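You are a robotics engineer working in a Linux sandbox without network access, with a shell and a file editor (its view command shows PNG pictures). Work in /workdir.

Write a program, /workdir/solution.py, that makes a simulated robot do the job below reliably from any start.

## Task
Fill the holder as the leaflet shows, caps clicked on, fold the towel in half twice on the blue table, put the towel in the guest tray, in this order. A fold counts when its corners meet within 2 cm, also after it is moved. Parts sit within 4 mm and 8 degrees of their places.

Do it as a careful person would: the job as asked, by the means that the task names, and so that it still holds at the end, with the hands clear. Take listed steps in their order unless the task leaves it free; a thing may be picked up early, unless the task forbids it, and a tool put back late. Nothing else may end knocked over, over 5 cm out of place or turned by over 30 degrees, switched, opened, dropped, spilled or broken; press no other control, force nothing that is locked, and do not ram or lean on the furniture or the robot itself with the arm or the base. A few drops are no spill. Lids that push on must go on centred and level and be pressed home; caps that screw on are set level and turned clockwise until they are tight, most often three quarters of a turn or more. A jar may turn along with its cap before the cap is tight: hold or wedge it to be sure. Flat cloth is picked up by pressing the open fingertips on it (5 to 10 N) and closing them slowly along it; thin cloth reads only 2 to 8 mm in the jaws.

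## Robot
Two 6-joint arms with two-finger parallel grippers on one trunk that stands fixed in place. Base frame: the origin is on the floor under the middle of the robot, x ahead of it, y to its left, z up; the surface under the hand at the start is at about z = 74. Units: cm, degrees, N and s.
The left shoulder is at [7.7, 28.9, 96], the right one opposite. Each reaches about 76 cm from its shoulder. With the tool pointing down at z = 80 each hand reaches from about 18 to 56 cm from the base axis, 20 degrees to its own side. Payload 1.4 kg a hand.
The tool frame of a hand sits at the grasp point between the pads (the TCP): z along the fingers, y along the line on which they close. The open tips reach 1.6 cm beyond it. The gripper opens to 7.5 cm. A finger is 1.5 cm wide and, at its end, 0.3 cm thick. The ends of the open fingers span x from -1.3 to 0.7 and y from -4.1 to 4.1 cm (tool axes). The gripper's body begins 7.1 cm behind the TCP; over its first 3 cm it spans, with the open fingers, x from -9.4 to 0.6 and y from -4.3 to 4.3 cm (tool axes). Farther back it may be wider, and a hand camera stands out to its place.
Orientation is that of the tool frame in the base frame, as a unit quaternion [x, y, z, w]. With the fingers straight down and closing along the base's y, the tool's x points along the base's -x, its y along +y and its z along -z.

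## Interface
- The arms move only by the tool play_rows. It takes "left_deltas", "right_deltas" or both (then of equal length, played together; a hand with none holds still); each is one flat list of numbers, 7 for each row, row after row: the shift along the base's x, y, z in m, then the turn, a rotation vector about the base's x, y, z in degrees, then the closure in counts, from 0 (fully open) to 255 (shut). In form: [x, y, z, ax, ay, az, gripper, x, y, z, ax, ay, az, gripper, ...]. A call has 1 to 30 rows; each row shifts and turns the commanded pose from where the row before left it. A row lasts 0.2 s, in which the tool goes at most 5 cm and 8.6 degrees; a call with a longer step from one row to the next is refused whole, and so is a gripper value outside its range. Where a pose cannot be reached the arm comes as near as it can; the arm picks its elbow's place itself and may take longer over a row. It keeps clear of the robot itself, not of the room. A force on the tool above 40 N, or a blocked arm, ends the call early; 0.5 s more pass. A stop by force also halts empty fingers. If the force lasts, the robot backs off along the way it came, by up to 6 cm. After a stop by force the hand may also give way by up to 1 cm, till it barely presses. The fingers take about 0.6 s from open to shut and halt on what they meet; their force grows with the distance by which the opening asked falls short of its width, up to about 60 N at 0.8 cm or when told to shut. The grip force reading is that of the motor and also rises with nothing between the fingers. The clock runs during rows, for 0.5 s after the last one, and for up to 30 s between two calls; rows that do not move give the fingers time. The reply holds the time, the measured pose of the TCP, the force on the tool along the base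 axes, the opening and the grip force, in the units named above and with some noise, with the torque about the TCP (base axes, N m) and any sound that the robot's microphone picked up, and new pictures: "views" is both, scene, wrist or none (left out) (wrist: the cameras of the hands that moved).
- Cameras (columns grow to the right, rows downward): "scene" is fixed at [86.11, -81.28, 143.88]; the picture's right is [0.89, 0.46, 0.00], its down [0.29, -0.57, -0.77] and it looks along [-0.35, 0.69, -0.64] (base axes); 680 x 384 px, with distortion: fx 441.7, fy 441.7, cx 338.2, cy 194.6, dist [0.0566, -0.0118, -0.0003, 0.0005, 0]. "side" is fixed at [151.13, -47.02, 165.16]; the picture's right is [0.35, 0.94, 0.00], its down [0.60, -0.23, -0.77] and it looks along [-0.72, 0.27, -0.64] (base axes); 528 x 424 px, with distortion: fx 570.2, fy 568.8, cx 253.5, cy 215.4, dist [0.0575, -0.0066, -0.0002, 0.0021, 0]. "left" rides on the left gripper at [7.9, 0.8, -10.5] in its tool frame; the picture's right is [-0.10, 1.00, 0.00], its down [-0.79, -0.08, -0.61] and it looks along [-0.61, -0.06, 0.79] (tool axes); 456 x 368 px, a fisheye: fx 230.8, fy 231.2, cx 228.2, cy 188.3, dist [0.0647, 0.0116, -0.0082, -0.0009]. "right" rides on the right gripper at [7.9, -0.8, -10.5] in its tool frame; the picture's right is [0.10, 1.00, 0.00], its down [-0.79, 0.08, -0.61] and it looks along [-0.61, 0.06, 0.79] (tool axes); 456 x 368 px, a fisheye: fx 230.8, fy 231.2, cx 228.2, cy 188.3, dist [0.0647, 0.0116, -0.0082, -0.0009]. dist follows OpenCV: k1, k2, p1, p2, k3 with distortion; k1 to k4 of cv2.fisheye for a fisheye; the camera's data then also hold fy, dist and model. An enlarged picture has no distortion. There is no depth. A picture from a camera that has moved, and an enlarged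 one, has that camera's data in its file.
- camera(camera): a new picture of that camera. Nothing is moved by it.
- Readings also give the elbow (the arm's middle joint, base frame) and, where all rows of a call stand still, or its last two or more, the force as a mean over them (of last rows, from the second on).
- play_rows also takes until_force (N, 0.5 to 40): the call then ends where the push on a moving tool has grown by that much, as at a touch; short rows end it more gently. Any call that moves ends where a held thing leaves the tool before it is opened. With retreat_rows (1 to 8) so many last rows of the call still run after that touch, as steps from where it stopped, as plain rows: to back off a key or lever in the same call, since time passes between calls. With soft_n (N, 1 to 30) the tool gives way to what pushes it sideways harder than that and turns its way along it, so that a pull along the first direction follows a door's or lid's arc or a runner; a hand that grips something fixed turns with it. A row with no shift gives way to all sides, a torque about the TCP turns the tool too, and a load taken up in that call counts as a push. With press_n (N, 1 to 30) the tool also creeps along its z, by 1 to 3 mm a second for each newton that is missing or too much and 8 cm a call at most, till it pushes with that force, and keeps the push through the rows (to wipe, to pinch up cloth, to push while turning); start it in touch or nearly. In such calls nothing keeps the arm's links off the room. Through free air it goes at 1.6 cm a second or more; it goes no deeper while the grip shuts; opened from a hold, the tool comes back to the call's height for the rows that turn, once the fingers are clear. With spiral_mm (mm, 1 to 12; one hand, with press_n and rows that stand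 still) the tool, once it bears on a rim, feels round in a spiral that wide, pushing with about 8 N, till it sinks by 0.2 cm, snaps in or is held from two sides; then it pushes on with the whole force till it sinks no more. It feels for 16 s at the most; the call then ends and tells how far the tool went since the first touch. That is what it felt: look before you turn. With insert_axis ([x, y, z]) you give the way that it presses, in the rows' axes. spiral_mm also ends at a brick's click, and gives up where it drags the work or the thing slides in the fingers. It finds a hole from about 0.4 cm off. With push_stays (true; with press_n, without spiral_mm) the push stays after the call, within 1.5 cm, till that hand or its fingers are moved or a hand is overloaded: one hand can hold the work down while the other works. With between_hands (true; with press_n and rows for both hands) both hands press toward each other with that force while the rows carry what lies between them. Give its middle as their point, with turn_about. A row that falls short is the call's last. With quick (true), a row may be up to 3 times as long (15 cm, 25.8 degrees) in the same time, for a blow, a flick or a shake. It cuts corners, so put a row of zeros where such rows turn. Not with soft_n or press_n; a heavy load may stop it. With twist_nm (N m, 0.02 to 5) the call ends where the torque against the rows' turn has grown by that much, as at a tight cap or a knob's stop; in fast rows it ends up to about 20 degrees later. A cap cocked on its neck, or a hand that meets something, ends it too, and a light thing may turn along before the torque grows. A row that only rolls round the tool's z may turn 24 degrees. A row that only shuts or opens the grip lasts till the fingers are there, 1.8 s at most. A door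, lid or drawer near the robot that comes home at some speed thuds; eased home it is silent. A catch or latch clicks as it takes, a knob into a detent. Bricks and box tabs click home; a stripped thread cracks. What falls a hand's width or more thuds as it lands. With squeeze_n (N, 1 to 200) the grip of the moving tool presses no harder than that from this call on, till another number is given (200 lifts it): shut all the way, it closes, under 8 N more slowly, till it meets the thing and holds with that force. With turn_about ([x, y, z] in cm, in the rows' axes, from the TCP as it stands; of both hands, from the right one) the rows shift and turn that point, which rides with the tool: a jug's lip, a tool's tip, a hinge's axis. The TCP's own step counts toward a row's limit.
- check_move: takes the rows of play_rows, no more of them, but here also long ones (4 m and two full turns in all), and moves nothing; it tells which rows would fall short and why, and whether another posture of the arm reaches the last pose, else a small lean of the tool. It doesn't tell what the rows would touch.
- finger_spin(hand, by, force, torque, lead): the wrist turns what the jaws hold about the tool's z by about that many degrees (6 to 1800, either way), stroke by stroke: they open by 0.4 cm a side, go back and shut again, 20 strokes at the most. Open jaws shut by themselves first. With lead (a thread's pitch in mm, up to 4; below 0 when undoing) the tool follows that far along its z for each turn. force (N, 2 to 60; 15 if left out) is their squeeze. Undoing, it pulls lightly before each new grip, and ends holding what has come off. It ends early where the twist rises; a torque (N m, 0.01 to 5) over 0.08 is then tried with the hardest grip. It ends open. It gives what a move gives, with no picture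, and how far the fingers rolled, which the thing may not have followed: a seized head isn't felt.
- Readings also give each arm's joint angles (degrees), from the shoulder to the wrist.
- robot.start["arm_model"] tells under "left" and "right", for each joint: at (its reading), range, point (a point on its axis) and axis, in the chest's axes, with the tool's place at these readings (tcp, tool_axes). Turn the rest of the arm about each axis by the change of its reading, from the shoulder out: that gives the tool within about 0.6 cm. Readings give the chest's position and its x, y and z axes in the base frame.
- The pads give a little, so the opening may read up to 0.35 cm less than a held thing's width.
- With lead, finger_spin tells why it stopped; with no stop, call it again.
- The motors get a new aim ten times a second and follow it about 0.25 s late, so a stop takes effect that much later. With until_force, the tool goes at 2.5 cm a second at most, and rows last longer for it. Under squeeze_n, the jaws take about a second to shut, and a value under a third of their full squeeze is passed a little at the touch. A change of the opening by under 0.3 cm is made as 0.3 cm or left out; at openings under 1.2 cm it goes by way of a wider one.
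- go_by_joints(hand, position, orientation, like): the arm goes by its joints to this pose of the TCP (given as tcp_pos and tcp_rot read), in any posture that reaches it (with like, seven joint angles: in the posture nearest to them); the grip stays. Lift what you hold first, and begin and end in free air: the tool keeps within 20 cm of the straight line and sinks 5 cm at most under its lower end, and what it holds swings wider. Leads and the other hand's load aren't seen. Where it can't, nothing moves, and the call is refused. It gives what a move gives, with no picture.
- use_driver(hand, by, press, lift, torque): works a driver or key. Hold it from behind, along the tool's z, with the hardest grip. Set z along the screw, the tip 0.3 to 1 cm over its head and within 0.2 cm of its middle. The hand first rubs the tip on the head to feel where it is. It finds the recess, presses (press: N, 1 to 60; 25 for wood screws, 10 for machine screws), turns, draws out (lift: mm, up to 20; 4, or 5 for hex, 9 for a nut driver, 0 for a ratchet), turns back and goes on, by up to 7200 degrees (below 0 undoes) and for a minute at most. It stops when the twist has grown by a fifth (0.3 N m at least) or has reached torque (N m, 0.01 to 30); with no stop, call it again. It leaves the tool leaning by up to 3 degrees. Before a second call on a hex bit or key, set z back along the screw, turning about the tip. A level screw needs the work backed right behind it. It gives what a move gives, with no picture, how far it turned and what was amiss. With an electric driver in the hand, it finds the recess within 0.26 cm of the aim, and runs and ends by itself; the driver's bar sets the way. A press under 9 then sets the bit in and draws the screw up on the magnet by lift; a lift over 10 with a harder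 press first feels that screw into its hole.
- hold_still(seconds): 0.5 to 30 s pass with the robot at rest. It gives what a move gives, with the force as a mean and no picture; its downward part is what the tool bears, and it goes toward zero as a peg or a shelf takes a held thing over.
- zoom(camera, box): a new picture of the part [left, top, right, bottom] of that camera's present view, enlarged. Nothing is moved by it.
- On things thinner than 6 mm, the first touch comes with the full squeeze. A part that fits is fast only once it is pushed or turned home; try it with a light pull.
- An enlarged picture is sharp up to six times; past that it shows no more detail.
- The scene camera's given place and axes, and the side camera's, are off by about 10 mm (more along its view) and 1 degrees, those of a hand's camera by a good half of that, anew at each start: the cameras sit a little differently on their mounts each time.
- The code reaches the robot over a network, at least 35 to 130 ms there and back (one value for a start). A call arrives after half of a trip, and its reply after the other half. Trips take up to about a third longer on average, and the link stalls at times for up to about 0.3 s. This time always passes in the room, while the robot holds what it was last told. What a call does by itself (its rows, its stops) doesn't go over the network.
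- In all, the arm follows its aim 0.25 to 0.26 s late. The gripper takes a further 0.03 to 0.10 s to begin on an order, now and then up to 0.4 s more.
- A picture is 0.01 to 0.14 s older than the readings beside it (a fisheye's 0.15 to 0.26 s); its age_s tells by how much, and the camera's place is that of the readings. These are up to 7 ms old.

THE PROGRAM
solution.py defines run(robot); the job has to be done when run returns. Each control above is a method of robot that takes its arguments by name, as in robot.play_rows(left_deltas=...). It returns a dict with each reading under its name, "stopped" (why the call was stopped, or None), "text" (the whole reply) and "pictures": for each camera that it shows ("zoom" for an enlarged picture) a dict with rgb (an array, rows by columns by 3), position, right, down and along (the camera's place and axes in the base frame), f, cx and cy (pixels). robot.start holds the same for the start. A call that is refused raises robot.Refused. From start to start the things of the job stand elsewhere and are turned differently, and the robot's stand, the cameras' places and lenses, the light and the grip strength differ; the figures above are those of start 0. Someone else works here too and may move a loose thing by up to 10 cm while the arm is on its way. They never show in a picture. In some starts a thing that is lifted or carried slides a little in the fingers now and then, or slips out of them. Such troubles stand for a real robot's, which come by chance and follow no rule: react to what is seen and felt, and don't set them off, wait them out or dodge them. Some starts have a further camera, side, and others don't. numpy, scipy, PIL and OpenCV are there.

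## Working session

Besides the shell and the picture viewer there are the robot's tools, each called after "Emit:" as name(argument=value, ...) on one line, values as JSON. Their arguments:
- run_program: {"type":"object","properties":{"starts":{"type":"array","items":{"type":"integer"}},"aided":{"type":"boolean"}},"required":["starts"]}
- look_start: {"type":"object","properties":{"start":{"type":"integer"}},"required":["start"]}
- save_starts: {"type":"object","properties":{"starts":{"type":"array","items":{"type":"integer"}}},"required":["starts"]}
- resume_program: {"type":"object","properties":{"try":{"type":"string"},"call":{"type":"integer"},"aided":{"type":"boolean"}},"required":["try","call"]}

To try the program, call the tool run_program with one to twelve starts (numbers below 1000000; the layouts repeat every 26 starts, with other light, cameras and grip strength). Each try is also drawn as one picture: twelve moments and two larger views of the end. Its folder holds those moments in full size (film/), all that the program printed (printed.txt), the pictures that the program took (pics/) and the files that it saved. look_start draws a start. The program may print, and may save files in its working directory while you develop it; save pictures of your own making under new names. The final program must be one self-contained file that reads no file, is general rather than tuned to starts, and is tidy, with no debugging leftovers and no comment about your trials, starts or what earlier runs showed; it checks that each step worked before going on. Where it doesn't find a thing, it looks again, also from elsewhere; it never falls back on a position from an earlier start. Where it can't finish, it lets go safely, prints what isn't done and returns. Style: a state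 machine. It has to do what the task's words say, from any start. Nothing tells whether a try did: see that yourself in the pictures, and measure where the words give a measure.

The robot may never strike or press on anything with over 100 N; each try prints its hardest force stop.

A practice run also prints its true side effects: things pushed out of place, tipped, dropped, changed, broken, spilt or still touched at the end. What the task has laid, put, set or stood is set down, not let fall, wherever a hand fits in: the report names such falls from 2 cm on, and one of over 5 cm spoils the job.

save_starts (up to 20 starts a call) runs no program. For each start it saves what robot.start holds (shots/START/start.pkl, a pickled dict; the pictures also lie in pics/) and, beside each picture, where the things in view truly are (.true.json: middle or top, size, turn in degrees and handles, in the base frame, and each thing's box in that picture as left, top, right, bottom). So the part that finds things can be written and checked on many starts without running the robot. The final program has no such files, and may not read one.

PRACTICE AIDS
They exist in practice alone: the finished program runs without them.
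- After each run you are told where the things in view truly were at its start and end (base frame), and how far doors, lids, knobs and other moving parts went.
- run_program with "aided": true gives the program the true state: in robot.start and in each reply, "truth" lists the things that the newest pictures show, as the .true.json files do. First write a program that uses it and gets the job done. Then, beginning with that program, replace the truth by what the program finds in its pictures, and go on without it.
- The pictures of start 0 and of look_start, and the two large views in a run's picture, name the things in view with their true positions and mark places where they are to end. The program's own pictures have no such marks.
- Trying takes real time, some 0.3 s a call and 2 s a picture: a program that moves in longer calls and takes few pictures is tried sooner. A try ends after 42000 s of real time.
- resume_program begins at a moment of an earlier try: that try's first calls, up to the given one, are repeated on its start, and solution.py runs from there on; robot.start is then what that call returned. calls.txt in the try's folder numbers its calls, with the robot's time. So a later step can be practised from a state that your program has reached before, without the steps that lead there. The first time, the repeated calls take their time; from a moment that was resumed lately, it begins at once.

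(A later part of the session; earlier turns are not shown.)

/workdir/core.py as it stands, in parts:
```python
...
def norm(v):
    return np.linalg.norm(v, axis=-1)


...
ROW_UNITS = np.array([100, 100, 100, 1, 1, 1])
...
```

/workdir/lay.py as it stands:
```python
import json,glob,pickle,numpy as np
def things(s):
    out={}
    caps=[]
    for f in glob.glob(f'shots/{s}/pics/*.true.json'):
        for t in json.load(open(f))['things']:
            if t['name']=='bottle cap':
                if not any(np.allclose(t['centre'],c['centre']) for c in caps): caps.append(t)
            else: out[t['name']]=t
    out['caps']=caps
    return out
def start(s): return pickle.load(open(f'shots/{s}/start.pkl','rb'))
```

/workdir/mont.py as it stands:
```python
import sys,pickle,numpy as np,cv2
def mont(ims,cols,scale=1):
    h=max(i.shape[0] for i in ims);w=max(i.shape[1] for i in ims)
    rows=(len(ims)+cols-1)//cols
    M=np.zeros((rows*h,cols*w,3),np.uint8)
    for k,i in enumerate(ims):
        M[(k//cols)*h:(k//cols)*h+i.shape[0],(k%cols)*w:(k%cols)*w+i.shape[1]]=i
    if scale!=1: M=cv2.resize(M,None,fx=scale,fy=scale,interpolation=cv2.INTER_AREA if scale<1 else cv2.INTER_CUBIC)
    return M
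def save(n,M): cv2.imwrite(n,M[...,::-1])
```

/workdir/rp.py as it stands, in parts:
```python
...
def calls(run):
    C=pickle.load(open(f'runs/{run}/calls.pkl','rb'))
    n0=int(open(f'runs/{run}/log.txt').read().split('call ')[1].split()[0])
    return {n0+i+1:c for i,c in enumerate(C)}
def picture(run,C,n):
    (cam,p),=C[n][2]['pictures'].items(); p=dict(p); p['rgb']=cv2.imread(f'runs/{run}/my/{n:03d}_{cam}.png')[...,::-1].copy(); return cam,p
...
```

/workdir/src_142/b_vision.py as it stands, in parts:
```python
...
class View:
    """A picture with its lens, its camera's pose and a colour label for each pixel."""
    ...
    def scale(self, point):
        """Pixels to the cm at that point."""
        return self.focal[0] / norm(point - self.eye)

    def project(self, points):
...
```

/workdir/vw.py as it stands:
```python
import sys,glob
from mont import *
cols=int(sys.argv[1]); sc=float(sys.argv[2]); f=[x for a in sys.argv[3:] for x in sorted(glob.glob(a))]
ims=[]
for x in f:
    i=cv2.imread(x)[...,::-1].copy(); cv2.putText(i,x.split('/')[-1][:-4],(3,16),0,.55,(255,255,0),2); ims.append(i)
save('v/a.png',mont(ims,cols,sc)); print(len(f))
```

```bash
cd /workdir; for r in 409 412; do grep -n -E "way |TROUBLE|DROP|check_load" runs/142_start$r/log.txt | grep -v "way cap" | grep -E "lotion|DROP" | head -12 | cut -c1-200; done; cat src/b_vision.py | sed -n '/^def end_vote/,/^def match_plan/p'
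```

```text
65:   way lotion right slant 20.0 [23.16  0.  ] [65.48  0.  ] cost 8.4 final True at [45.82  1.29 74.  ] to [ 52.86 -12.5   74.8 ]
78:   DROP lotion [45.72  1.25 83.85]
94:   way lotion left slant 65.0 [-142.89   90.  ] [-42.19   0.  ] cost 10.8 final True at [41.74 -1.79 74.  ] to [ 52.86 -12.47  74.8 ]
113:   DROP lotion [ 52.58 -12.14  84.09]
139:   way lotion right slant 142.0 [46.49 90.  ] [74.74 90.  ] cost 23.6 final False at [55.26 -7.9  76.37] to [27.  6. 74.]
181:   way lotion left slant 65.0 [-104.75   90.  ] [-42.16   0.  ] cost 10.3 final True at [26.7   5.54 74.  ] to [ 52.89 -12.45  74.8 ]
558:   TROUBLE the cap does not snap onto the lotion
704:   DROP cap [45.4  38.88 82.82]
752:   TROUBLE the cap does not snap onto the lotion
776:   TROUBLE the cap does not snap onto the lotion
822:   TROUBLE the cap does not snap onto the lotion
841:   TROUBLE the cap does not snap onto the lotion
66:   way lotion left slant 30.0 [7.3 0. ] [-42.55   0.  ] cost 8.5 final True at [35.06 33.72 74.  ] to [47.37 -7.98 74.8 ]
82:   DROP lotion [35.04 33.78 82.91]
97:   way lotion left slant 30.0 [7.13 0.  ] [-42.54   0.  ] cost 8.5 final True at [35.   33.63 74.  ] to [47.37 -7.97 74.8 ]
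147:   DROP body wash [38.49  7.55 84.21]
386:   DROP cap [26.45 -2.74 85.27]
483:   TROUBLE the cap does not snap onto the lotion
529:   TROUBLE the cap does not snap onto the lotion
548:   TROUBLE the cap does not snap onto the lotion
557:   DROP cap [24.75 -3.03 84.28]
639:   TROUBLE the cap does not snap onto the lotion
658:   TROUBLE the cap does not snap onto the lotion
711:   TROUBLE the cap does not snap onto the lotion
def end_vote(view, kind, pose):
    """Looks at the end that faces the camera: 1 if it suits this pose, -1 if it is the other end, else 0.

    The foot of a cap shows its dark bore, the top of the shaker its six holes.
    """
    top = (view.eye - place(pose)) @ pose[:3, 2] > 0
    centre = middle_of(kind) * 2 * top
    sight = view.eye - carry(pose, centre)
    sharpness = unit(sight) @ pose[:3, 2] * (1 if top else -1) * view.focal[0] / norm(sight)
    pixels = view.project(carry(pose, CIRCLE * np.array([0.4, 0.68, 0.8, 1.05])[:, None, None] + centre))
    if kind not in (CAP, PURPLE) or sharpness < (4 if kind == CAP else 6) or np.mean(view.label(pixels[3]) == kind) < 0.9:
        return 0
    light = np.log(view.sample(view.image, pixels).sum(-1) + 9)
    if kind == CAP:
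        bore = np.median(light[3]) - np.median(light[0])
        marked = int(bore > 0.28) - int(abs(bore) < 0.1)
        return -marked if top else marked
    holes = abs(np.fft.rfft(light[1:3])[:, 6]).max() / 18
    marked = int(holes > 0.035) - int(holes < 0.02)
    return marked if top else -marked


def best_match(view, kind, pose, reach):
    """Slides a thing's mask over the labels near its pose: the best pose and its score."""
    scale = view.scale(place(pose))
    hulls = hulls_of(view, shape_of(kind), pose)
    corners, zoom = np.concatenate(hulls), min(1, 5 / scale)
    rim = max(2, round(0.5 * scale * zoom))
    origin = corners.min(0) - (rim + 1) / zoom
    size = np.ceil((corners.max(0) - origin) * zoom + rim + 2).astype(int)
    if size.max() > 200 or size.min() < 5:
        return pose, -1.0
    masks = [cv2.fillConvexPoly(np.zeros(size[::-1], np.uint8), np.round((hull - origin) * zoom * 16).astype(np.int32),
                                1, shift=4) for hull in hulls]
    whole = np.max(masks, 0)
    inner = cv2.dilate(whole, np.ones((3, 3), np.uint8)) if rim > 2 else whole
    around = cv2.dilate(whole, cv2.getStructuringElement(cv2.MORPH_ELLIPSE, (2 * rim + 1,) * 2)) > inner
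    span = int(reach * scale * zoom) + 1
    window = np.stack(np.meshgrid(np.arange(-span, size[0] + span), np.arange(-span, size[1] + span)), -1)
    labels = view.label(window / zoom + origin)

    def cover(mask, values):
        table = np.array([values.get(colour, 0) for colour in range(UNSEEN + 1)], np.float32)
        return cv2.matchTemplate(table[labels], mask.astype(np.float32), cv2.TM_CCORR) / max(mask.sum(), 1)

    if kind == CAP:
        nearby = {WHITE: 1.2, YELLOW: 0.8, OTHER: 0.6, BROWN: 0.4, DARK: 0.3, UNSEEN: 0.3}
        score = cover(whole, {WHITE: 1}) - cover(around, {**dict.fromkeys(BOTTLES, 0.2), **nearby})
    else:
        body = masks[0] > masks[1] if len(masks) > 1 else whole
        shades = {kind: 1, WHITE: 0.8, DARK: 0.3, OTHER: 0.3, BROWN: 0.9 * (kind == ORANGE)}
        score = (np.minimum(cover(body, {kind: 2.5, BROWN: shades[BROWN]}), cover(body, shades))
                 - cover(around, {kind: 1.2, WHITE: 0.45, OTHER: 0.25, BROWN: 0.4}))
        if len(masks) > 1:
            score -= 0.25 * (1 - cover(masks[1], {WHITE: 1, OTHER: 0.7}))
    row, column = np.unravel_index(score.argmax(), score.shape)
    middle = carry(pose, middle_of(kind))
    moved = view.on_plane(view.project(middle) + np.array([column - span, row - span]) / zoom, middle[2])
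    return shift(moved - middle) @ pose, float(score[row, column])


class Sighting:
    """A thing found in a picture, refined from a rough pose with the score of its mask, and lifted toward the eye."""

    def __init__(self, view, kind, pose, score, lift):
        sight = view.eye - carry(pose, middle_of(kind))
        pose = shift(sight * lift / sight[2]) @ pose
        self.kind, self.lift, self.height = kind, lift, carry(pose, middle_of(kind))[2]
        pose, self.fit, self.spread = spot(view, shape_of(kind), pose, 0.5)
        self.pixel, self.quality = view.project(carry(pose, middle_of(kind))), self.fit * score
        self.heading, self.attitude = (azimuth(pose[:3, 2]), 90) if pose[2, 2] < 0.5 else (0, 0)

    def point(self, view):
        return view.on_plane(self.pixel, self.height)


def detect(view, kind, fallen, may_perch):
    """All things of a kind that stand on the table or, if they may have fallen, lie there or rest on something."""
    _, _, stats, centres = cv2.connectedComponentsWithStats((view.labels == kind).astype(np.uint8))
    found, reach = [], 1.2 if kind == CAP else 3
    for area, centre in zip(stats[1:, 4], centres[1:]):
        if area < 8 or view.ray(centre)[2] > -0.12:
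            continue
        point = view.on_plane(centre, TABLE_Z + middle_of(kind)[2])
        if norm(point[:2] - (25, 0)) > 85 or not 1.5 < area / view.scale(point) ** 2 < (14 if kind == CAP else 70):
            continue
        matches = [best_match(view, kind, shift(at_height(point, TABLE_Z)), reach)]
        if fallen and view.scale(point) * width_of(kind) > (16 if kind == CAP else 12):
            foot = at_height(view.on_plane(centre, TABLE_Z + width_of(kind) / 2), TABLE_Z)
            lying = [best_match(view, kind, resting(kind, foot, heading, 90), reach) for heading in range(0, 360, 15)]
            matches += sorted(lying, key=lambda match: -match[1])[:4]
        lifts = (0, 1.2, 2.4) if may_perch(kind, point) else (0,)
        sightings = [Sighting(view, kind, pose, score, lift)
                     for pose, score in matches for lift in lifts if score > (0.3 if fallen else 0.42)]
        found += [sighting for sighting in sightings if sighting.fit > 0.4]
    found.sort(key=lambda sighting: sighting.attitude / 900 - sighting.quality)
    apart = 2 if kind == CAP else 4
    return [sighting for index, sighting in enumerate(found)
            if all(norm(sighting.point(view) - better.point(view)) > apart for better in found[:index])]


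def match_plan(views, z, template, centre, reach, yaws, cell=0.5):
```

```bash
cd /workdir; sed -n '97,150p' runs/142_start412/log.txt | grep -v "camera\|approach \[" | sed "s/look_with_either>//; s/>pass_through//; s/the commanded.*//; s/>_play2//" | cut -c1-165; sed -n '181,215p' runs/142_start409/log.txt | grep -v "camera\|approach \[" | sed "s/look_with_either>//; s/>pass_through//; s/the commanded.*//; s/>_play2//" | cut -c1-165
```

```text
   way lotion left slant 30.0 [7.13 0.  ] [-42.54   0.  ] cost 8.5 final True at [35.   33.63 74.  ] to [47.37 -7.97 74.8 ]
== pick call 69 real 107
70 t106 travel 6  l [34.92 33.98 85.9 ] F[-0.4  0.9  0.1] gap 5.6/0.1 
72 t108 pick_up>approach 6  l [34.95 34.04 80.57] F[-0.4  0.7  0. ] gap 5.6/0.1 
74 t110 pick_up>approach 5  l [34.73 34.05 78.54] F[-0.4  0.   0.7] gap 5.6/0.1 
76 t112 pick_up>grip 1 {'squeeze_n': 30} l [34.69 34.11 78.52] F[-0.3 -0.3 -0.1] gap 3.0/29.2 
77 t114 rise>line 6  l [34.28 34.04 88.46] F[-0.4 -0.3 -1.2] gap 2.98/28.9 
      check_load [1.89 0.   3.92] foot [34.44 33.63 83.75] [('otion bottle', [34.5, 33.9, 87.4], 1)]
== put call 78 real 119
79 t118 travel 16  l [47.06 -7.85 89.17] F[-1.8  1.7 -0.5] gap 2.98/28.7 
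      check_load [1.89 0.   3.92] foot [47.29 -7.78 84.15] [('otion bottle', [47.4, -7.4, 87.9], 0)]
81 t120 fit_in>approach 7  l [46.85 -8.   83.04] F[-0.4  0.4  0.4] gap 2.98/28.7 
83 t122 fit_in>approach 5  l [47.04 -7.94 82.01] F[ 0.2 -0.3 -0.5] gap 2.98/28.6 
84 t124 feel_round>line 6  l [47.13 -8.07 80.3 ] F[ 0.7  0.4 -0.1] gap 2.98/28.7 
85 t124 fit_in>line 1  l [47.16 -8.06 80.14] F[-1.2  0.8 -0.7] gap 2.98/29.0 
86 t125 seat_bottle>line 2  l [47.22 -8.18 79.7 ] F[-1.3 -0.7 -0.4] gap 2.98/28.6 
87 t126 let_go>grip 1  l [47.3  -8.25 79.74] F[-0.6 -0.2  0.4] gap 4.18/0.0 
88 t128 rise>line 4  l [47.36 -8.18 85.4 ] F[-0.5 -0.1  0. ] gap 4.18/0.0 
== choose call 89 real 138
   way body wash right slant 20.0 [59.81  0.  ] [63.75  0.  ] cost 7.9 final True at [31.09 13.13 74.  ] to [47.43 -2.32 74.8 ]
== pick call 89 real 140
90 t130 rise>line 1  l [47.52 -8.37 85.99] F[-1.2  0.7 -0.3] gap 4.18/0.0 
91 t136 travel 30  l [ 19.75  50.37 100.66] F[0.2 0.6 0.5] gap 4.18/0.0 
92 t143 travel 30  r [32.28 13.14 86.71] F[ 1.2  2.2 -0.2] gap 5.56/0.0 
93 t144 travel 1  r [31.14 13.98 86.44] F[-1.5 -1.1 -0.2] gap 5.56/0.1 
95 t146 pick_up>approach 6  r [30.97 14.25 81.36] F[-0.4 -0.4 -0.1] gap 5.56/0.1 
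97 t148 pick_up>approach 5  r [31.02 14.15 78.91] F[-0.6 -0.4  0.8] gap 5.56/0.1 
99 t150 pick_up>grip 1 {'squeeze_n': 30} r [31.02 14.15 78.77] F[0.3 1.  2.6] gap 3.0/29.4 
100 t152 rise>line 6  r [31.07 13.88 88.13] F[ 0.2 -1.2 -1.6] gap 3.0/29.3 
      check_load [1.14 0.   3.8 ] foot [30.94 12.93 83.31] [(' wash bottle', [31.1, 13.3, 87.0], 1)]
== put call 101 real 160
102 t153 travel 3  r [38.68  8.54 88.65] F[-2.3 -2.6 -0.8] gap 4.2/0.0  heard: thud
103 t155 travel 1  r [38.69  8.46 88.78] F[0.2 1.  0.8] gap 0.0/0.1 
   DROP body wash [38.49  7.55 84.21]
   TROUBLE the right arm stopped: left the tool
== recover call 103 real 162
== choose call 103 real 163
   way lotion left slant 65.0 [-104.75   90.  ] [-42.16   0.  ] cost 10.3 final True at [26.7   5.54 74.  ] to [ 52.89 -12.45  74.8 ]
== pick call 113 real 245
114 t221 travel 15  l [26.16  3.67 85.72] F[0.6 1.  0. ] gap 5.65/0.1 
116 t223 pick_up>approach 6  l [26.2   3.75 80.12] F[-0.2  0.   0.1] gap 5.65/0.0 
118 t226 pick_up>approach 8  l [26.08  3.72 76.31] F[ 0.2 -1.  -0.3] gap 5.65/0.1 
120 t228 pick_up>grip 1 {'squeeze_n': 30} l [25.97  3.85 76.05] F[ 0.5 -0.8  0. ] gap 2.99/29.2 
121 t230 rise>line 5  l [26.03  3.91 84.99] F[ 1.2 -1.6 -0.9] gap 2.99/29.2 
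      check_load [4.35 0.   2.33] foot [27.45  9.08 84.54] [('otion bottle', [26.5, 6.5, 84.5], 90)]
== put call 122 real 259
123 t235 travel 24  l [ 52.47 -12.3   89.29] F[ 0.9 -0.3  0.4] gap 2.99/29.6 
      check_load [4.35 0.   2.33] foot [ 52.53 -12.11  83.88] [('otion bottle', [52.3, -12.6, 86.6], 179)]
125 t238 fit_in>approach 7  l [ 52.57 -12.36  83.22] F[-0.6  0.3 -0.6] gap 2.99/29.7 
127 t239 fit_in>approach 4  l [ 52.45 -12.25  82.32] F[-0.1 -0.2  0.3] gap 2.99/29.7 
128 t241 feel_round>line 6  l [ 52.61 -12.53  81.24] F[-0.1  0.3  0.2] gap 2.99/29.4 
129 t243 feel_round>pass_by 6  l [ 52.56 -12.76  81.27] F[-0.8  0.7  1.5] gap 2.99/28.6 
130 t245 feel_round>pass_by 6  l [ 52.83 -12.54  81.22] F[-2.9  3.8  3.3] gap 2.99/29.1 
131 t247 feel_round>pass_by 6  l [ 52.87 -12.19  81.2 ] F[-2.1  0.3  0.4] gap 2.99/29.1 
132 t248 feel_round>pass_by 6  l [ 52.44 -12.26  81.25] F[ 0.1 -1.3  1.4] gap 2.99/28.9 
133 t250 feel_round>pass_by 6  l [ 52.21 -12.85  81.23] F[1.4 0.1 0.2] gap 2.99/28.7 
134 t252 feel_round>pass_by 6  l [ 52.73 -12.6   81.21] F[-2.8  3.1  3.7] gap 2.99/29.2 
135 t254 fit_in>line 5  l [ 52.26 -12.17  88.66] F[-2.2  0.8 -0.8] gap 2.99/28.5 
      check_load [4.35 0.   2.33] foot [ 52.44 -12.    83.31] [('otion bottle', [52.2, -12.1, 85.8], 178)]
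137 t256 fit_in>approach 7  l [ 52.56 -12.41  83.28] F[ 0.1 -0.5 -1.2] gap 2.99/28.8 
```

```bash
cd /workdir; n=$(grep -n "way cap" runs/142_start412/log.txt | head -1 | cut -d: -f1); grep -n -E "way |TROUBLE|DROP" runs/142_start412/log.txt | sed -n '5,16p' | cut -c1-150; sed -n "$n,$((n+36))p" runs/142_start412/log.txt | grep -v "camera\|approach \[" | sed "s/look_with_either>//; s/>pass_through//; s/the commanded.*//; s/>_play2//" | cut -c1-165; python - <<'E'
from rp import *
C=calls('142_start412'); last=None
for n,c in C.items():
    for t in c[2].get('truth') or []:
        if 'lotion' in t['name']:
            s=(t['centre'],t['tilt'])
            if last is None or norm(np.subtract(s[0],last[0]))>.4 or abs(s[1]-last[1])>5: print(n,s,end='; '); last=s
E
```

```text
97:   way lotion left slant 30.0 [7.13 0.  ] [-42.54   0.  ] cost 8.5 final True at [35.   33.63 74.  ] to [47.37 -7.97 74.8 ]
127:   way body wash right slant 20.0 [59.81  0.  ] [63.75  0.  ] cost 7.9 final True at [31.09 13.13 74.  ] to [47.43 -2.32 74.8 ]
147:   DROP body wash [38.49  7.55 84.21]
148:   TROUBLE the right arm stopped: left the tool
167:   way body wash left slant 65.0 [-102.61   90.  ] [-37.95   0.  ] cost 11.1 final True at [31.83  6.46 74.  ] to [47.44 -2.32 74.8 ]
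199:   way hair oil left slant 10.0 [8.72 0.  ] [-77.8   0. ] cost 7.9 final True at [43.4  35.74 74.  ] to [47.47  3.28 74.8 ]
229:   way shampoo left slant 10.0 [-6.62  0.  ] [-87.   0.] cost 7.5 final True at [42.24 25.79 74.  ] to [47.54  8.83 74.8 ]
259:   way cap right slant -12.0 [47.75  0.  ] [-77.05   0.  ] cost 8.6 final True at [21.2  -0.48 74.  ] to [47.38 -8.04 81.  ]
324:   TROUBLE the cap does not go into its place
378:   TROUBLE the cap does not go into its place
386:   DROP cap [26.45 -2.74 85.27]
387:   TROUBLE the right arm stopped: left the tool
   way cap right slant -12.0 [47.75  0.  ] [-77.05   0.  ] cost 8.6 final True at [21.2  -0.48 74.  ] to [47.38 -8.04 81.  ]
== pick call 172 real 409
173 t258 rise>line 1  l [47.54  9.39 85.7 ] F[-2.5  1.5  0.1] gap 4.18/0.0 
174 t264 travel 24  l [ 20.04  50.54 100.56] F[0.2 0.4 0.4] gap 4.18/0.2 
175 t269 travel 22  r [21.57  0.58 85.92] F[ 0.  -0.2 -0.2] gap 4.86/0.1 
177 t271 pick_up>approach 7  r [21.4   0.81 78.65] F[-0.3  0.4  0.9] gap 4.86/0.1 
179 t273 pick_up>approach 6  r [21.47  0.49 76.3 ] F[ 0.7  0.9 -0.6] gap 4.86/0.1 
181 t275 pick_up>grip 1 {'squeeze_n': 45} r [21.41  0.44 76.22] F[0.5 0.3 0.8] gap 2.38/43.0 
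182 t277 rise>line 6  r [21.48  0.31 86.15] F[0.  0.6 0. ] gap 2.38/43.3 
      check_load [-0.43  0.    1.8 ] foot [21.2  -0.58 83.9 ] [('bottle cap', [21.3, -0.2, 84.8], 1)]
== put call 183 real 427
184 t282 travel 21  r [47.19 -7.2  86.46] F[1.3 1.2 0. ] gap 2.38/43.4 
      check_load [-0.43  0.    1.8 ] foot [47.21 -8.05 84.6 ] [('bottle cap', [47.4, -7.6, 85.4], 0)]
186 t283 fit_in>approach 3  r [47.33 -6.91 85.66] F[ 0.5 -0.2  0.2] gap 2.38/43.7 
188 t285 fit_in>approach 5  r [47.07 -6.89 84.58] F[-1.  -1.2  1.7] gap 2.38/43.3 
189 t287 feel_round>line 7  r [46.76 -6.21 83.92] F[-0.9 -1.4  4.1] gap 2.38/43.7 
190 t289 feel_round>pass_by 6  r [46.7  -6.56 83.91] F[-1.9 -0.2  4.9] gap 2.38/43.5 
191 t290 feel_round>pass_by 6  r [46.85 -6.74 83.99] F[-1.5  1.9  5.3] gap 2.38/43.4 
192 t292 feel_round>pass_by 6  r [47.05 -6.44 83.93] F[-3.   1.3  3.9] gap 2.38/43.4 
193 t294 feel_round>pass_by 6  r [46.58 -6.41 83.67] F[-2.6 -0.7  4.3] gap 2.38/43.1 
194 t296 feel_round>pass_by 6  r [46.69 -6.97 83.63] F[0.9 0.3 3.2] gap 2.38/43.4 
195 t298 feel_round>pass_by 6  r [47.27 -7.33 83.65] F[1.1 1.2 2.9] gap 2.38/43.4 
196 t299 fit_in>line 3  r [47.08 -6.88 86.06] F[0.  0.1 0.2] gap 2.38/43.6 
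      check_load [-0.43  0.    1.8 ] foot [47.15 -7.78 84.23] [('bottle cap', [47.4, -7.4, 85.0], 2)]
198 t300 fit_in>approach 4  r [47.6  -6.83 85.21] F[ 0.1 -0.3  0.2] gap 2.38/43.2 
1 ([35.2, 33.9, 77.6], 0); 77 ([34.5, 33.9, 87.4], 1); 79 ([47.3, -7.4, 87.9], 1); 81 ([47.2, -7.4, 81.8], 0); 83 ([47.2, -7.5, 80.7], 0); 84 ([47.4, -7.6, 79.0], 0); 86 ([47.5, -7.7, 78.4], 0); 188 ([48.0, -7.6, 78.6], 11); 194 ([48.0, -8.2, 78.7], 15); 196 ([47.4, -7.6, 78.5], 2); 204 ([47.8, -7.3, 78.5], 7); 206 ([47.4, -7.6, 78.4], 0); 242 ([47.8, -7.9, 78.5], 6); 244 ([47.5, -7.6, 78.4], 0); 245 ([47.3, -7.9, 78.5], 6); 247 ([47.5, -7.6, 78.4], 0); 262 ([46.8, -7.1, 78.7], 19); 308 ([46.6, -7.0, 78.7], 25); 329 ([46.4, -6.7, 78.6], 32); 330 ([45.8, -6.3, 78.2], 63); 420 ([45.7, -6.4, 78.0], 85); 586 ([46.1, -7.1, 78.0], 86); 
```

```bash
cd /workdir; python - <<'E'
from rp import *
C=calls('142_start412')
for n in range(184,200):
    T=C[n][2].get('truth') or []
    lot=[t for t in T if 'lotion' in t['name']]; cap=[t for t in T if 'cap' in t['name'] and t['centre'][2]>80]
    if C[n][0]=='play_rows':
        R=np.reshape(C[n][1]['right_deltas'],(-1,7))
        print(n,[(t['centre'],t['tilt']) for t in lot+cap],C[n][2]['right_joint angles'])
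        if n in(186,188): print((np.cumsum(R[:,:6],0)*ROW_UNITS).round(2))
E
grep -A1 -E "^18[68] " runs/142_start412/log.txt | grep approach\ ; python vw.py 3 1 runs/142_start412/my/185_right.png runs/142_start412/my/187_right.png runs/142_start412/my/199_right.png
```

```text
184 [([47.4, -7.7, 78.4], 0), ([47.4, -7.6, 85.4], 0)] [19.8, 45.2, 0.0, 70.7, 61.9, 79.0, 92.9]
186 [([47.4, -7.7, 78.4], 0), ([47.6, -7.4, 84.7], 1)] [20.0, 45.6, 0.0, 71.9, 59.7, 78.7, 93.6]
[[ 0.05  0.15  0.13  0.54  0.35 -1.05]
 [ 0.05  0.15  0.13  0.54  0.35 -1.05]
 [ 0.01  0.27 -0.97  0.04 -0.1  -0.14]]
188 [([48.0, -7.6, 78.6], 11), ([47.4, -7.4, 83.6], 1)] [20.0, 46.4, 0.0, 73.1, 58.4, 78.3, 93.3]
[[ 0.07  0.    0.11  0.73  0.37 -0.74]
 [ 0.07  0.    0.11  0.73  0.37 -0.74]
 [-0.01  0.01 -0.29  0.5   0.5  -0.48]
 [-0.14  0.02 -0.86  0.15  0.68 -0.09]
 [-0.23  0.03 -1.25 -0.08  0.8   0.18]]
189 [([48.1, -7.6, 78.6], 12), ([47.0, -6.6, 83.1], 3)] [20.4, 47.1, 0.0, 73.9, 57.0, 76.7, 93.2]
190 [([48.1, -7.7, 78.6], 12), ([46.9, -6.8, 83.1], 4)] [19.7, 46.0, 0.0, 76.3, 54.8, 75.6, 92.3]
191 [([48.1, -7.7, 78.6], 12), ([47.0, -6.9, 83.1], 4)] [19.3, 47.2, 0.0, 74.0, 57.0, 75.5, 91.7]
192 [([48.1, -7.7, 78.6], 12), ([47.2, -6.6, 83.1], 4)] [19.7, 49.0, 0.0, 70.8, 59.6, 75.8, 92.1]
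193 [([48.1, -7.8, 78.6], 12), ([46.8, -6.7, 82.8], 3)] [20.1, 47.2, 0.0, 74.4, 56.8, 76.4, 93.0]
194 [([48.0, -8.2, 78.7], 15), ([47.0, -7.3, 82.7], 4)] [19.3, 45.1, 0.0, 78.5, 52.8, 76.1, 92.5]
195 [([48.1, -8.3, 78.7], 19), ([47.4, -7.5, 82.8], 4)] [18.6, 47.6, 0.0, 73.9, 56.6, 75.7, 91.3]
196 [([47.4, -7.6, 78.5], 2), ([47.4, -7.4, 85.0], 2)] [20.0, 46.8, 0.0, 69.0, 63.4, 78.3, 93.3]
198 [([47.4, -7.5, 78.4], 0), ([47.9, -7.4, 84.2], 1)] [20.0, 47.7, 0.0, 69.2, 61.4, 78.8, 93.4]
      approach [ 0.02  0.06  0.3   0.16 -0.4  -0.04]
      approach [-0.04 -0.01  0.17  0.31 -0.15  0.05]
3
```

View /workdir/v/a.png

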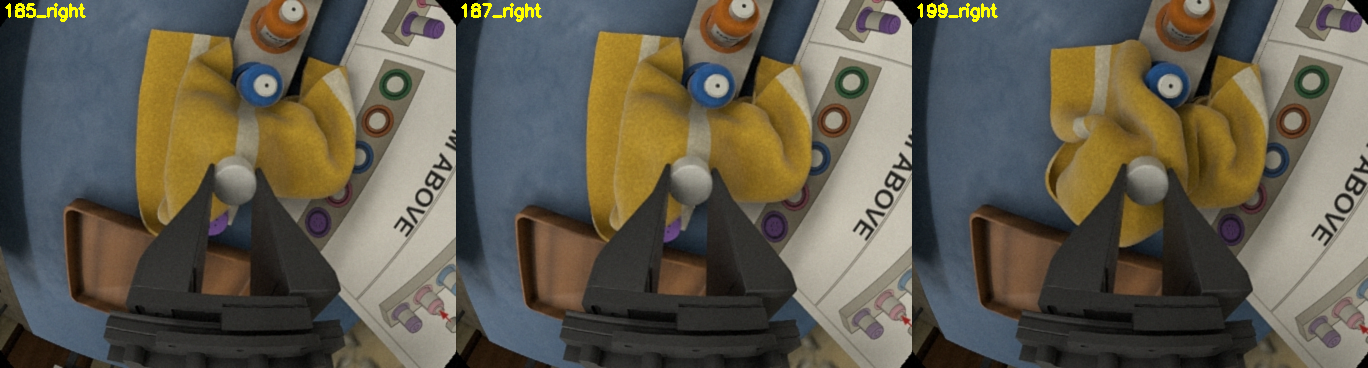

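```bash
cd /workdir; python - <<'E'
from rp import *
C=calls('142_start412'); last=None
for n,c in C.items():
    for t in c[2].get('truth') or []:
        if 'towel' in t['name']:
            s=t['centre']
            if (last is None or norm(np.subtract(s,last))>1) and n<260: print(n,s,end='; '); last=s
E
python vw.py 4 0.8 runs/142_start412/my/176_right.png runs/142_start412/my/178_right.png runs/142_start412/my/180_right.png runs/142_start412/my/183_right.png
```

```text
1 [33.7, -10.0, 76.6]; 118 [31.9, -9.5, 78.3]; 120 [48.0, -7.1, 77.9]; 189 [49.2, -7.0, 78.4]; 4
```

View /workdir/v/a.png

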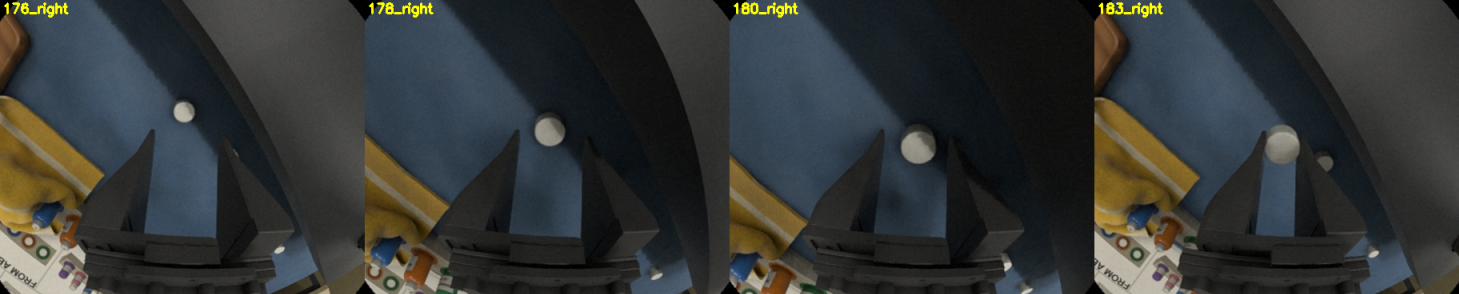

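```bash
cd /workdir; grep -E "way |TROUBLE|DROP|things" runs/142_start402/log.txt | grep -v "no way" | sed 's/(5, [^)]*)//g' | cut -c1-230 | head -30; ls runs/142_start402/my | sed -n '20,60p' | tr '\n' ' '
```

```text
   things [(0, [34.2, 12.2], 6.2), (1, [62.8, 9.9], 9.4), (2, [35.6, 3.6], 5.9), (3, [36.3, 24.2], 3.7), (4, [65.7, 26.2], 7.0), , , , ]
   way lotion right slant 38.0 [60.81  0.  ] [13.38  0.  ] cost 9.8 final True at [36.28 24.22 74.  ] to [ 57.76 -17.68  74.8 ]
   way talc left slant 38.0 [-3.52  0.  ] [-42.51   0.  ] cost 17.4 final False at [65.61 26.33 74.  ] to [42. -3. 74.]
   way talc right slant 20.0 [37.66  0.  ] [7.48 0.  ] cost 8.6 final True at [41.58 -2.54 74.  ] to [ 57.56 -23.23  74.8 ]
   DROP talc [ 57.55 -23.16  84.5 ]
   TROUBLE the right arm stopped: left the tool
   things [(0, [34.1, 12.3], 9.4), (1, [62.3, 9.8], 18.2), (2, [35.4, 3.7], 9.1), , , , , (3, [57.7, -17.6], 6.0), (4, [55.6, -24.8], 0.2)]
   things [(0, [34.0, 12.3], 9.4), (1, [62.3, 9.8], 19.0), (2, [35.4, 3.7], 9.1), , , , , (3, [57.7, -17.6], 6.8)]
   things [(0, [34.0, 12.3], 10.2), (1, [62.3, 9.8], 19.8), (2, [35.4, 3.7], 9.9), , , , , (3, [57.7, -17.6], 7.6)]
   things [(0, [34.0, 12.3], 11.0), (1, [62.3, 9.8], 20.6), (2, [35.4, 3.7], 10.7), , , , , (3, [57.7, -17.6], 8.4)]
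   things [(0, [34.0, 12.3], 11.0), (1, [62.3, 9.8], 21.4), (2, [35.4, 3.7], 10.7), , , , , (3, [57.7, -17.6], 9.2)]
   things [(0, [34.0, 12.3], 11.0), (1, [62.4, 9.8], 22.2), (2, [35.4, 3.7], 10.7), , , , , (3, [57.7, -17.6], 10.0)]
   things [(0, [34.1, 12.3], 11.0), (1, [62.4, 9.8], 23.0), (2, [35.4, 3.7], 10.7), , , , , (3, [57.7, -17.6], 10.8), (4, [59.1, -23.1], 0.2)]
   things [(0, [34.1, 12.3], 11.8), (1, [62.4, 9.8], 23.8), (2, [35.5, 3.6], 11.5), , , , , (3, [57.6, -17.5], 11.6), (4, [49.7, -22.7], 0.3), (4, [58.0, -23.3], 0.1)]
   things [(0, [34.1, 12.3], 11.8), (1, [62.4, 9.8], 24.6), (2, [35.5, 3.7], 11.5), , , , , (3, [57.6, -17.5], 12.4), (4, [49.7, -22.6], 0.3)]
   things [(0, [34.1, 12.3], 11.8), (1, [62.4, 9.8], 25.4), (2, [35.5, 3.7], 11.5), , , , , (3, [57.6, -17.5], 13.2), (4, [49.8, -22.6], 0.3)]
   things [(0, [34.1, 12.3], 11.8), (1, [62.5, 9.8], 26.2), (2, [35.5, 3.7], 12.3), , , , , (3, [57.6, -17.5], 14.0), (4, [49.8, -22.6], 0.3)]
   things [(0, [34.1, 12.3], 11.8), (1, [62.5, 9.8], 27.0), (2, [35.5, 3.7], 12.3), , , , , (3, [57.6, -17.5], 14.8), (4, [49.5, -23.0], 1.1)]
   things [(0, [34.1, 12.3], 12.6), (1, [62.5, 9.8], 27.8), (2, [35.5, 3.7], 13.1), , , , , (3, [57.6, -17.6], 15.6), (4, [49.0, -23.6], 1.1)]
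   things [(0, [34.1, 12.3], 12.6), (1, [62.5, 9.9], 28.6), (2, [35.5, 3.7], 13.9), , , , , (3, [57.6, -17.6], 16.4), (4, [48.9, -23.6], 1.1)]
   things [(0, [34.1, 12.3], 12.6), (1, [62.6, 9.9], 29.4), (2, [35.5, 3.7], 13.9), , , , , (3, [57.6, -17.6], 17.2), (4, [48.9, -23.6], 1.1)]
   things [(0, [34.1, 12.3], 12.6), (1, [62.6, 9.9], 30.2), (2, [35.4, 3.7], 13.9), , , , , (3, [57.6, -17.6], 18.0), (4, [48.9, -23.6], 1.1)]
   things [(0, [34.1, 12.3], 12.6), (1, [62.6, 9.9], 31.0), (2, [35.4, 3.7], 13.9), , , , , (3, [57.6, -17.6], 18.8), (4, [48.9, -23.6], 1.1)]
   things [(0, [34.1, 12.3], 12.6), (1, [62.6, 9.9], 31.0), (2, [35.4, 3.7], 13.9), , , , , (3, [57.6, -17.6], 19.6), (4, [48.9, -23.6], 1.1)]
   things [(0, [34.0, 12.3], 12.6), (1, [62.6, 10.0], 31.0), (2, [35.4, 3.7], 13.9), , , , , (3, [57.6, -17.6], 20.4), (4, [48.9, -23.6], 1.1)]
   things [(0, [34.0, 12.3], 12.6), (1, [62.6, 10.0], 31.0), (2, [35.4, 3.7], 13.9), , , , , (3, [57.6, -17.6], 20.4), (4, [48.9, -23.6], 1.1)]
   things [(0, [34.0, 12.3], 12.6), (1, [62.6, 10.0], 31.0), (2, [35.4, 3.7], 13.9), , , , , (3, [57.6, -17.6], 20.4), (4, [48.9, -23.6], 1.1)]
   things [(0, [34.0, 12.3], 12.6), (1, [62.6, 10.0], 31.0), (2, [35.4, 3.7], 13.9), , , , , (3, [57.6, -17.6], 20.4), (4, [48.9, -23.6], 1.1)]
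   things [(0, [34.0, 12.3], 12.6), (1, [62.6, 10.0], 31.0), (2, [35.4, 3.7], 13.9), , , , , (3, [57.6, -17.6], 20.4), (4, [48.9, -23.6], 1.1)]
   things [(0, [34.1, 12.3], 12.6), (1, [62.6, 10.0], 31.0), (2, [35.4, 3.7], 13.9), , , , , (3, [57.6, -17.6], 20.4), (4, [48.9, -23.6], 1.1)]
041_right.png 043_right.png 045_right.png 052_right.png 055_left.png 057_left.png 059_left.png 063_left.png 065_left.png 070_left.png 074_right.png 076_right.png 078_right.png 081_right.png 085_right.png 087_right.png 089_right.png 091_right.png 093_right.png 095_right.png 097_right.png 099_right.png 101_right.png 103_right.png 105_right.png 107_right.png 109_right.png 111_right.png 113_right.png 115_right.png 117_right.png 119_right.png 121_right.png 125_left.png 127_left.png 129_left.png 131_left.png 133_left.png 135_left.png 137_left.png 139_left.png 
```

```bash
cd /workdir; grep -E "way talc|TROUBLE" runs/142_start402/log.txt | grep -v "no way" | cut -c1-170 | tail -9; cat > crop.py <<'E'
"""crop.py RUN x y z n1 n2 ... : crops round a point, image above labels"""
from rp import *
run=sys.argv[1]; p=np.array(sys.argv[2:5],float); C=calls(run); cols=[]
pal=np.array([(0,200,0),(255,128,0),(0,80,255),(255,130,190),(150,0,220),(255,255,255),(255,230,0),(110,60,20),(90,130,170),(128,128,128),(0,0,0),(30,30,30),(60,0,0)],np.uint8)
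for n in map(int,sys.argv[5:]):
    cam,pic=picture(run,C,n); v=View(pic); c=v.project(p); s=int(8*v.scale(p)); 
    M=np.array([[100/s,0,100-c[0]*100/s],[0,100/s,100-c[1]*100/s]])
    a=cv2.warpAffine(pic['rgb'],M,(200,200)); b=cv2.warpAffine(pal[v.labels],M,(200,200),flags=0); cv2.putText(a,str(n),(2,14),0,.5,(255,255,0),1)
    cols.append(np.r_[a,b])
cv2.imwrite('v/a.png',np.concatenate(cols,1)[...,::-1])
E
grep -n "^GREEN\|= range\|UNSEEN =" src/b_vision.py; python crop.py 142_start402 48.8 -23.6 75.6 87 89 93 97 99 107 109
```

```text
   TROUBLE the right arm stopped: left the tool
   way talc right slant 142.0 [51.35 90.  ] [60. 90.] cost 26.3 final False at [ 48.88 -23.65  74.  ] to [ 30. -30.  74.]
   TROUBLE the talc is not as it was seen before
   way talc right slant -46.0 [ 50.64 -90.  ] [116.19   0.  ] cost 20.7 final False at [ 48.96 -23.58  73.97] to [30. -9. 74.]
   TROUBLE the talc is not as it was seen before
   way talc right slant -46.0 [ 52.98 -90.  ] [116.19   0.  ] cost 21.4 final False at [ 49.01 -23.49  74.  ] to [30. -9. 74.]
   TROUBLE the talc is not as it was seen before
   way talc right slant -46.0 [ 50.6 -90. ] [116.19   0.  ] cost 20.7 final False at [ 48.95 -23.5   74.  ] to [30. -9. 74.]
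   TROUBLE the talc is not as it was seen before
5:GREEN, ORANGE, BLUE, PINK, PURPLE, WHITE, TABLE, YELLOW, BROWN, OTHER, DARK, UNSEEN = range(12)
```

View /workdir/v/a.png

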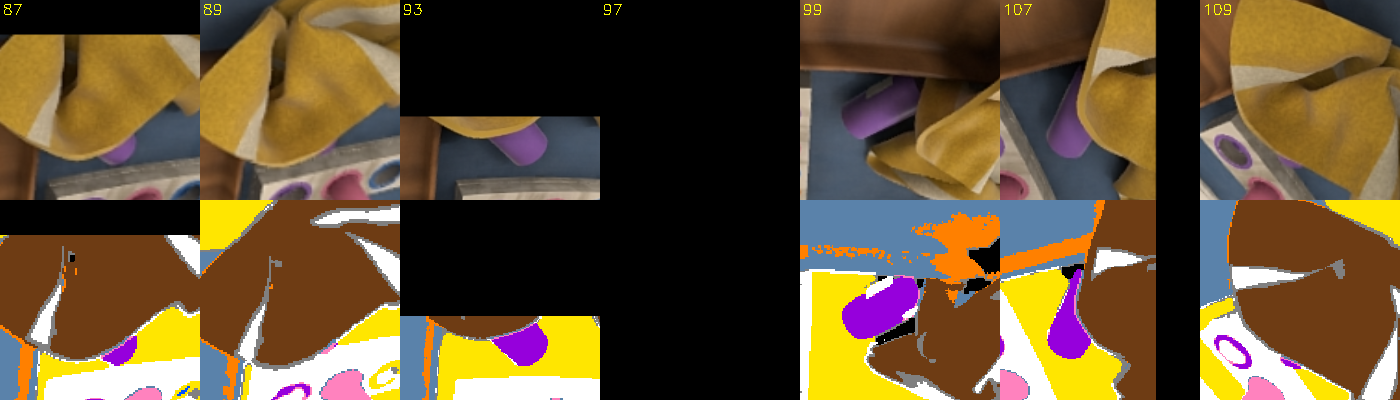

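```bash
cd /workdir; sed -n '1,48p' src/b_vision.py; grep -n "^def shape_of" -A22 src/b_vision.py; grep -n "^def resting" -A10 src/*.py | cut -d- -f3-; grep -n "^def tool_pose" -A10 src/a_geometry.py; grep -n "^def plan_shake" -A62 src/h_strokes.py | cut -d- -f2-; grep -n "^def sites" -A22 src/*.py | cut -d- -f3-
```

```text
# ---------------------------------------------------------------------------------------------
# Pictures
# ---------------------------------------------------------------------------------------------

GREEN, ORANGE, BLUE, PINK, PURPLE, WHITE, TABLE, YELLOW, BROWN, OTHER, DARK, UNSEEN = range(12)
BOTTLES = (GREEN, ORANGE, BLUE, PINK, PURPLE)
CAP = WHITE
NAMES = ('shampoo', 'hair oil', 'body wash', 'lotion', 'talc', 'cap')

# Each colour is a segment in the plane of log(R/G) and log(B/G), counted from the table's blue.
PALETTE = ((GREEN, (-0.20, -0.50), (-0.65, -0.68)), (GREEN, (-0.25, -0.35), (-0.55, -0.60)),
           (ORANGE, (0.66, -0.80), (0.85, -1.45)), (BLUE, (-0.33, 0.20), (-0.65, 0.33)),
           (PINK, (0.60, -0.04), (0.85, 0.05)), (PURPLE, (0.45, 0.27), (0.62, 0.46)),
           (WHITE, (0.19, -0.20), (0.27, -0.33)), (TABLE, (-0.06, 0.03), (0.04, -0.04)),
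           (YELLOW, (0.39, -0.75), (0.50, -1.60)), (BROWN, (0.52, -0.36), (0.58, -0.66)),
           (OTHER, (0.30, -0.48), (0.34, -0.56)))
RING_COLOURS = ((GREEN, TABLE), (ORANGE, BROWN), (BLUE, TABLE), (PINK, PURPLE), (PURPLE, PINK, TABLE))

# Round things as (radius, height) from their foot.
BODY = ((1.45, 0.0), (1.6, 0.2), (1.6, 5.6), (1.28, 6.2))
NECK = ((0.72, 6.2), (0.72, 7.0), (0.57, 7.2))
SHAKER = ((1.45, 0.0), (1.6, 0.2), (1.6, 6.2), (1.5, 6.6))
LID = ((1.25, 0.0), (1.25, 1.55), (1.1, 1.7))
RING = ((2.2, 0.0),)
CIRCLE = level(np.arange(0.0, 360.0, 10.0))


def colour_table():
    chroma = grid(*[(np.arange(256) - 128) / 64] * 2)
    distance = np.full((len(chroma), DARK), 9.0)
    for colour, start, end in PALETTE:
        along = np.subtract(end, start)
        share = np.clip((chroma - start) @ along / (along @ along), 0, 1)
        distance[:, colour] = np.minimum(distance[:, colour], norm(chroma - start - share[:, None] * along))
    return distance.argmin(1).astype(np.uint8).reshape(256, 256)


COLOUR_TABLE = colour_table()


class View:
    """A picture with its lens, its camera's pose and a colour label for each pixel."""

    def __init__(self, picture, blue=None):
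        u, _, vt = np.linalg.svd(np.c_[picture['right'], picture['down'], picture['along']])
        self.given = shift(picture['position'])
        self.given[:3, :3] = u @ vt
        self.pose = self.given
148:def shape_of(kind):
149-    """Parts of a thing, each as profile, colours and the height under which it is ignored."""
150-    if kind == CAP:
151-        return [(LID, (WHITE,), -1)]
152-    if kind == PURPLE:
153-        return [(SHAKER, (PURPLE, WHITE), -1)]
154-    return [(BODY, (kind, WHITE) + (BROWN,) * (kind == ORANGE), -1), (NECK, (WHITE,), -1)]
155-
156-
157-def middle_of(kind):
158-    return UP * (0.85 if kind == CAP else 3.3)
159-
160-
161-def width_of(kind):
162-    return 2.5 if kind == CAP else 3.2
163-
164-
165-def resting(kind, foot, heading=0.0, attitude=0.0):
166-    """The pose of a thing over this point, tipped toward the heading by the attitude (0: it stands)."""
167-    middle, angle = middle_of(kind), np.radians(attitude)
168-    height = middle[2] * abs(np.cos(angle)) + width_of(kind) / 2 * abs(np.sin(angle))
169-    return raised(shift(foot), height) @ turn(2, heading) @ turn(1, attitude) @ shift(-middle)
170-
src/b_vision.py:165:def resting(kind, foot, heading=0.0, attitude=0.0):
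    """The pose of a thing over this point, tipped toward the heading by the attitude (0: it stands)."""
    middle, angle = middle_of(kind), np.radians(attitude)
    height = middle[2] * abs(np.cos(angle)) + width_of(kind) / 2 * abs(np.sin(angle))
    return raised(shift(foot), height) @ turn(2, heading) @ turn(1, attitude) @ shift(-middle)


def hulls_of(view, shape, pose):
    return [view.hull(carry(pose, solid(profile))) for profile, _, _ in shape]


122:def tool_pose(point, heading, tilt=0.0, roll=0.0):
123-    """Fingers down, then tilted so that they point toward the heading."""
124-    return shift(point) @ turn(2, heading) @ turn(1, -np.asarray(tilt)) @ turn(2, roll) @ FINGERS_DOWN
125-
126-
127-class Linkage:
128-    """Kinematics of one arm: yaw, three pitches, a sideways swing and a roll."""
129-
130-    AXES = (2, 1, 1, 1, 0, 2)
131-    OFFSETS = ((0, 0, 0), (2, 0, 0), (0, 0, 26.4), (24.5, 0, 6), (0, 0, -7.4), (0, 0, 0))
132-    TCP = np.array([4.4, 0, 16.63])
359:def plan_shake(arms, tips, lanes, top=None):
    """The easiest course that hangs the towel from one of its tips, the first if it can be, and lays it in a lane."""
    for tip in tips:
        for height in SHAKING_HEIGHTS:
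            course = cheapest(course_from(arm, tip, frames, LOOSE, top=top) for arm in arms
                              for frames in shaking_frames(arm, tip.point - 3 * level(tip.outward), lanes, height))
            if course.cost < DEAR:
                return course
    return None


def plan_rescue(arms, lane):
    """The easiest course on which one of the hands that still hold the towel lays it in a lane, or in a part of it."""
    for lanes, height in product(([lane], halves(lane)), SHAKING_HEIGHTS):
        course = cheapest(hanging_course(arm, 0, frames, LOOSE) for arm in arms
                          for frames in shaking_frames(arm, nip_of(arm), lanes, height))
        if course.cost < DEAR:
            return course
    return None

src/h_strokes.py:162:def sites(scene, length, depth):
    """Free rectangles on the table, as the middles of their near sides, and the room round them."""
    along, inset, yaw = grid(np.arange(-33, 25, 3), np.arange(4, 17, 1.5), [-16, -8, 0, 8, 16]).T
    along = along + carry(inverse(scene.table), place(scene.holder))[0]
    frames = scene.table @ shift(np.c_[along, inset, 0 * yaw]) @ turn(2, 90 + yaw)
    room = room_round(scene, frames, length, depth)
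    return frames[room > 1.5], room[room > 1.5]


class Berth:
    """An arm's best way of laying a stack in the tray, for each stance; off the middle or a little askew if need be."""

    def __init__(self, arm, side):
        end, skew, aside, along, cut = grid([0, 180], np.arange(-24, 25, 8), np.arange(-3.6, 3.7, 1.2),
                                            [-1.2, 0, 1, 2], [0, 1.5, 3, 4.5, 7]).T
        frames = (arm.scene.tray @ turn(2, end) @ shift(np.c_[aside, side * along, 0 * end]) @ turn(2, skew)
                  @ shift([-SHORT / 4, side * LONG / 4, 0]))
        hanging = carry(frames, HANGING_STACK * (1, side, 1))
        brushing = -np.minimum(body_gap(hanging), arm.scene.gap(hanging)).min(1, initial=0)
        prices = 0.6 * (abs(skew) / 6 + abs(aside)) ** 2 + 0.3 * along ** 2 + 0.4 * cut ** 2 + 4 * brushing
        self.costs, self.ways = np.full(len(TILTS), np.inf), {}
        for index in np.argsort(prices):
            if prices[index] > self.costs.min():
```

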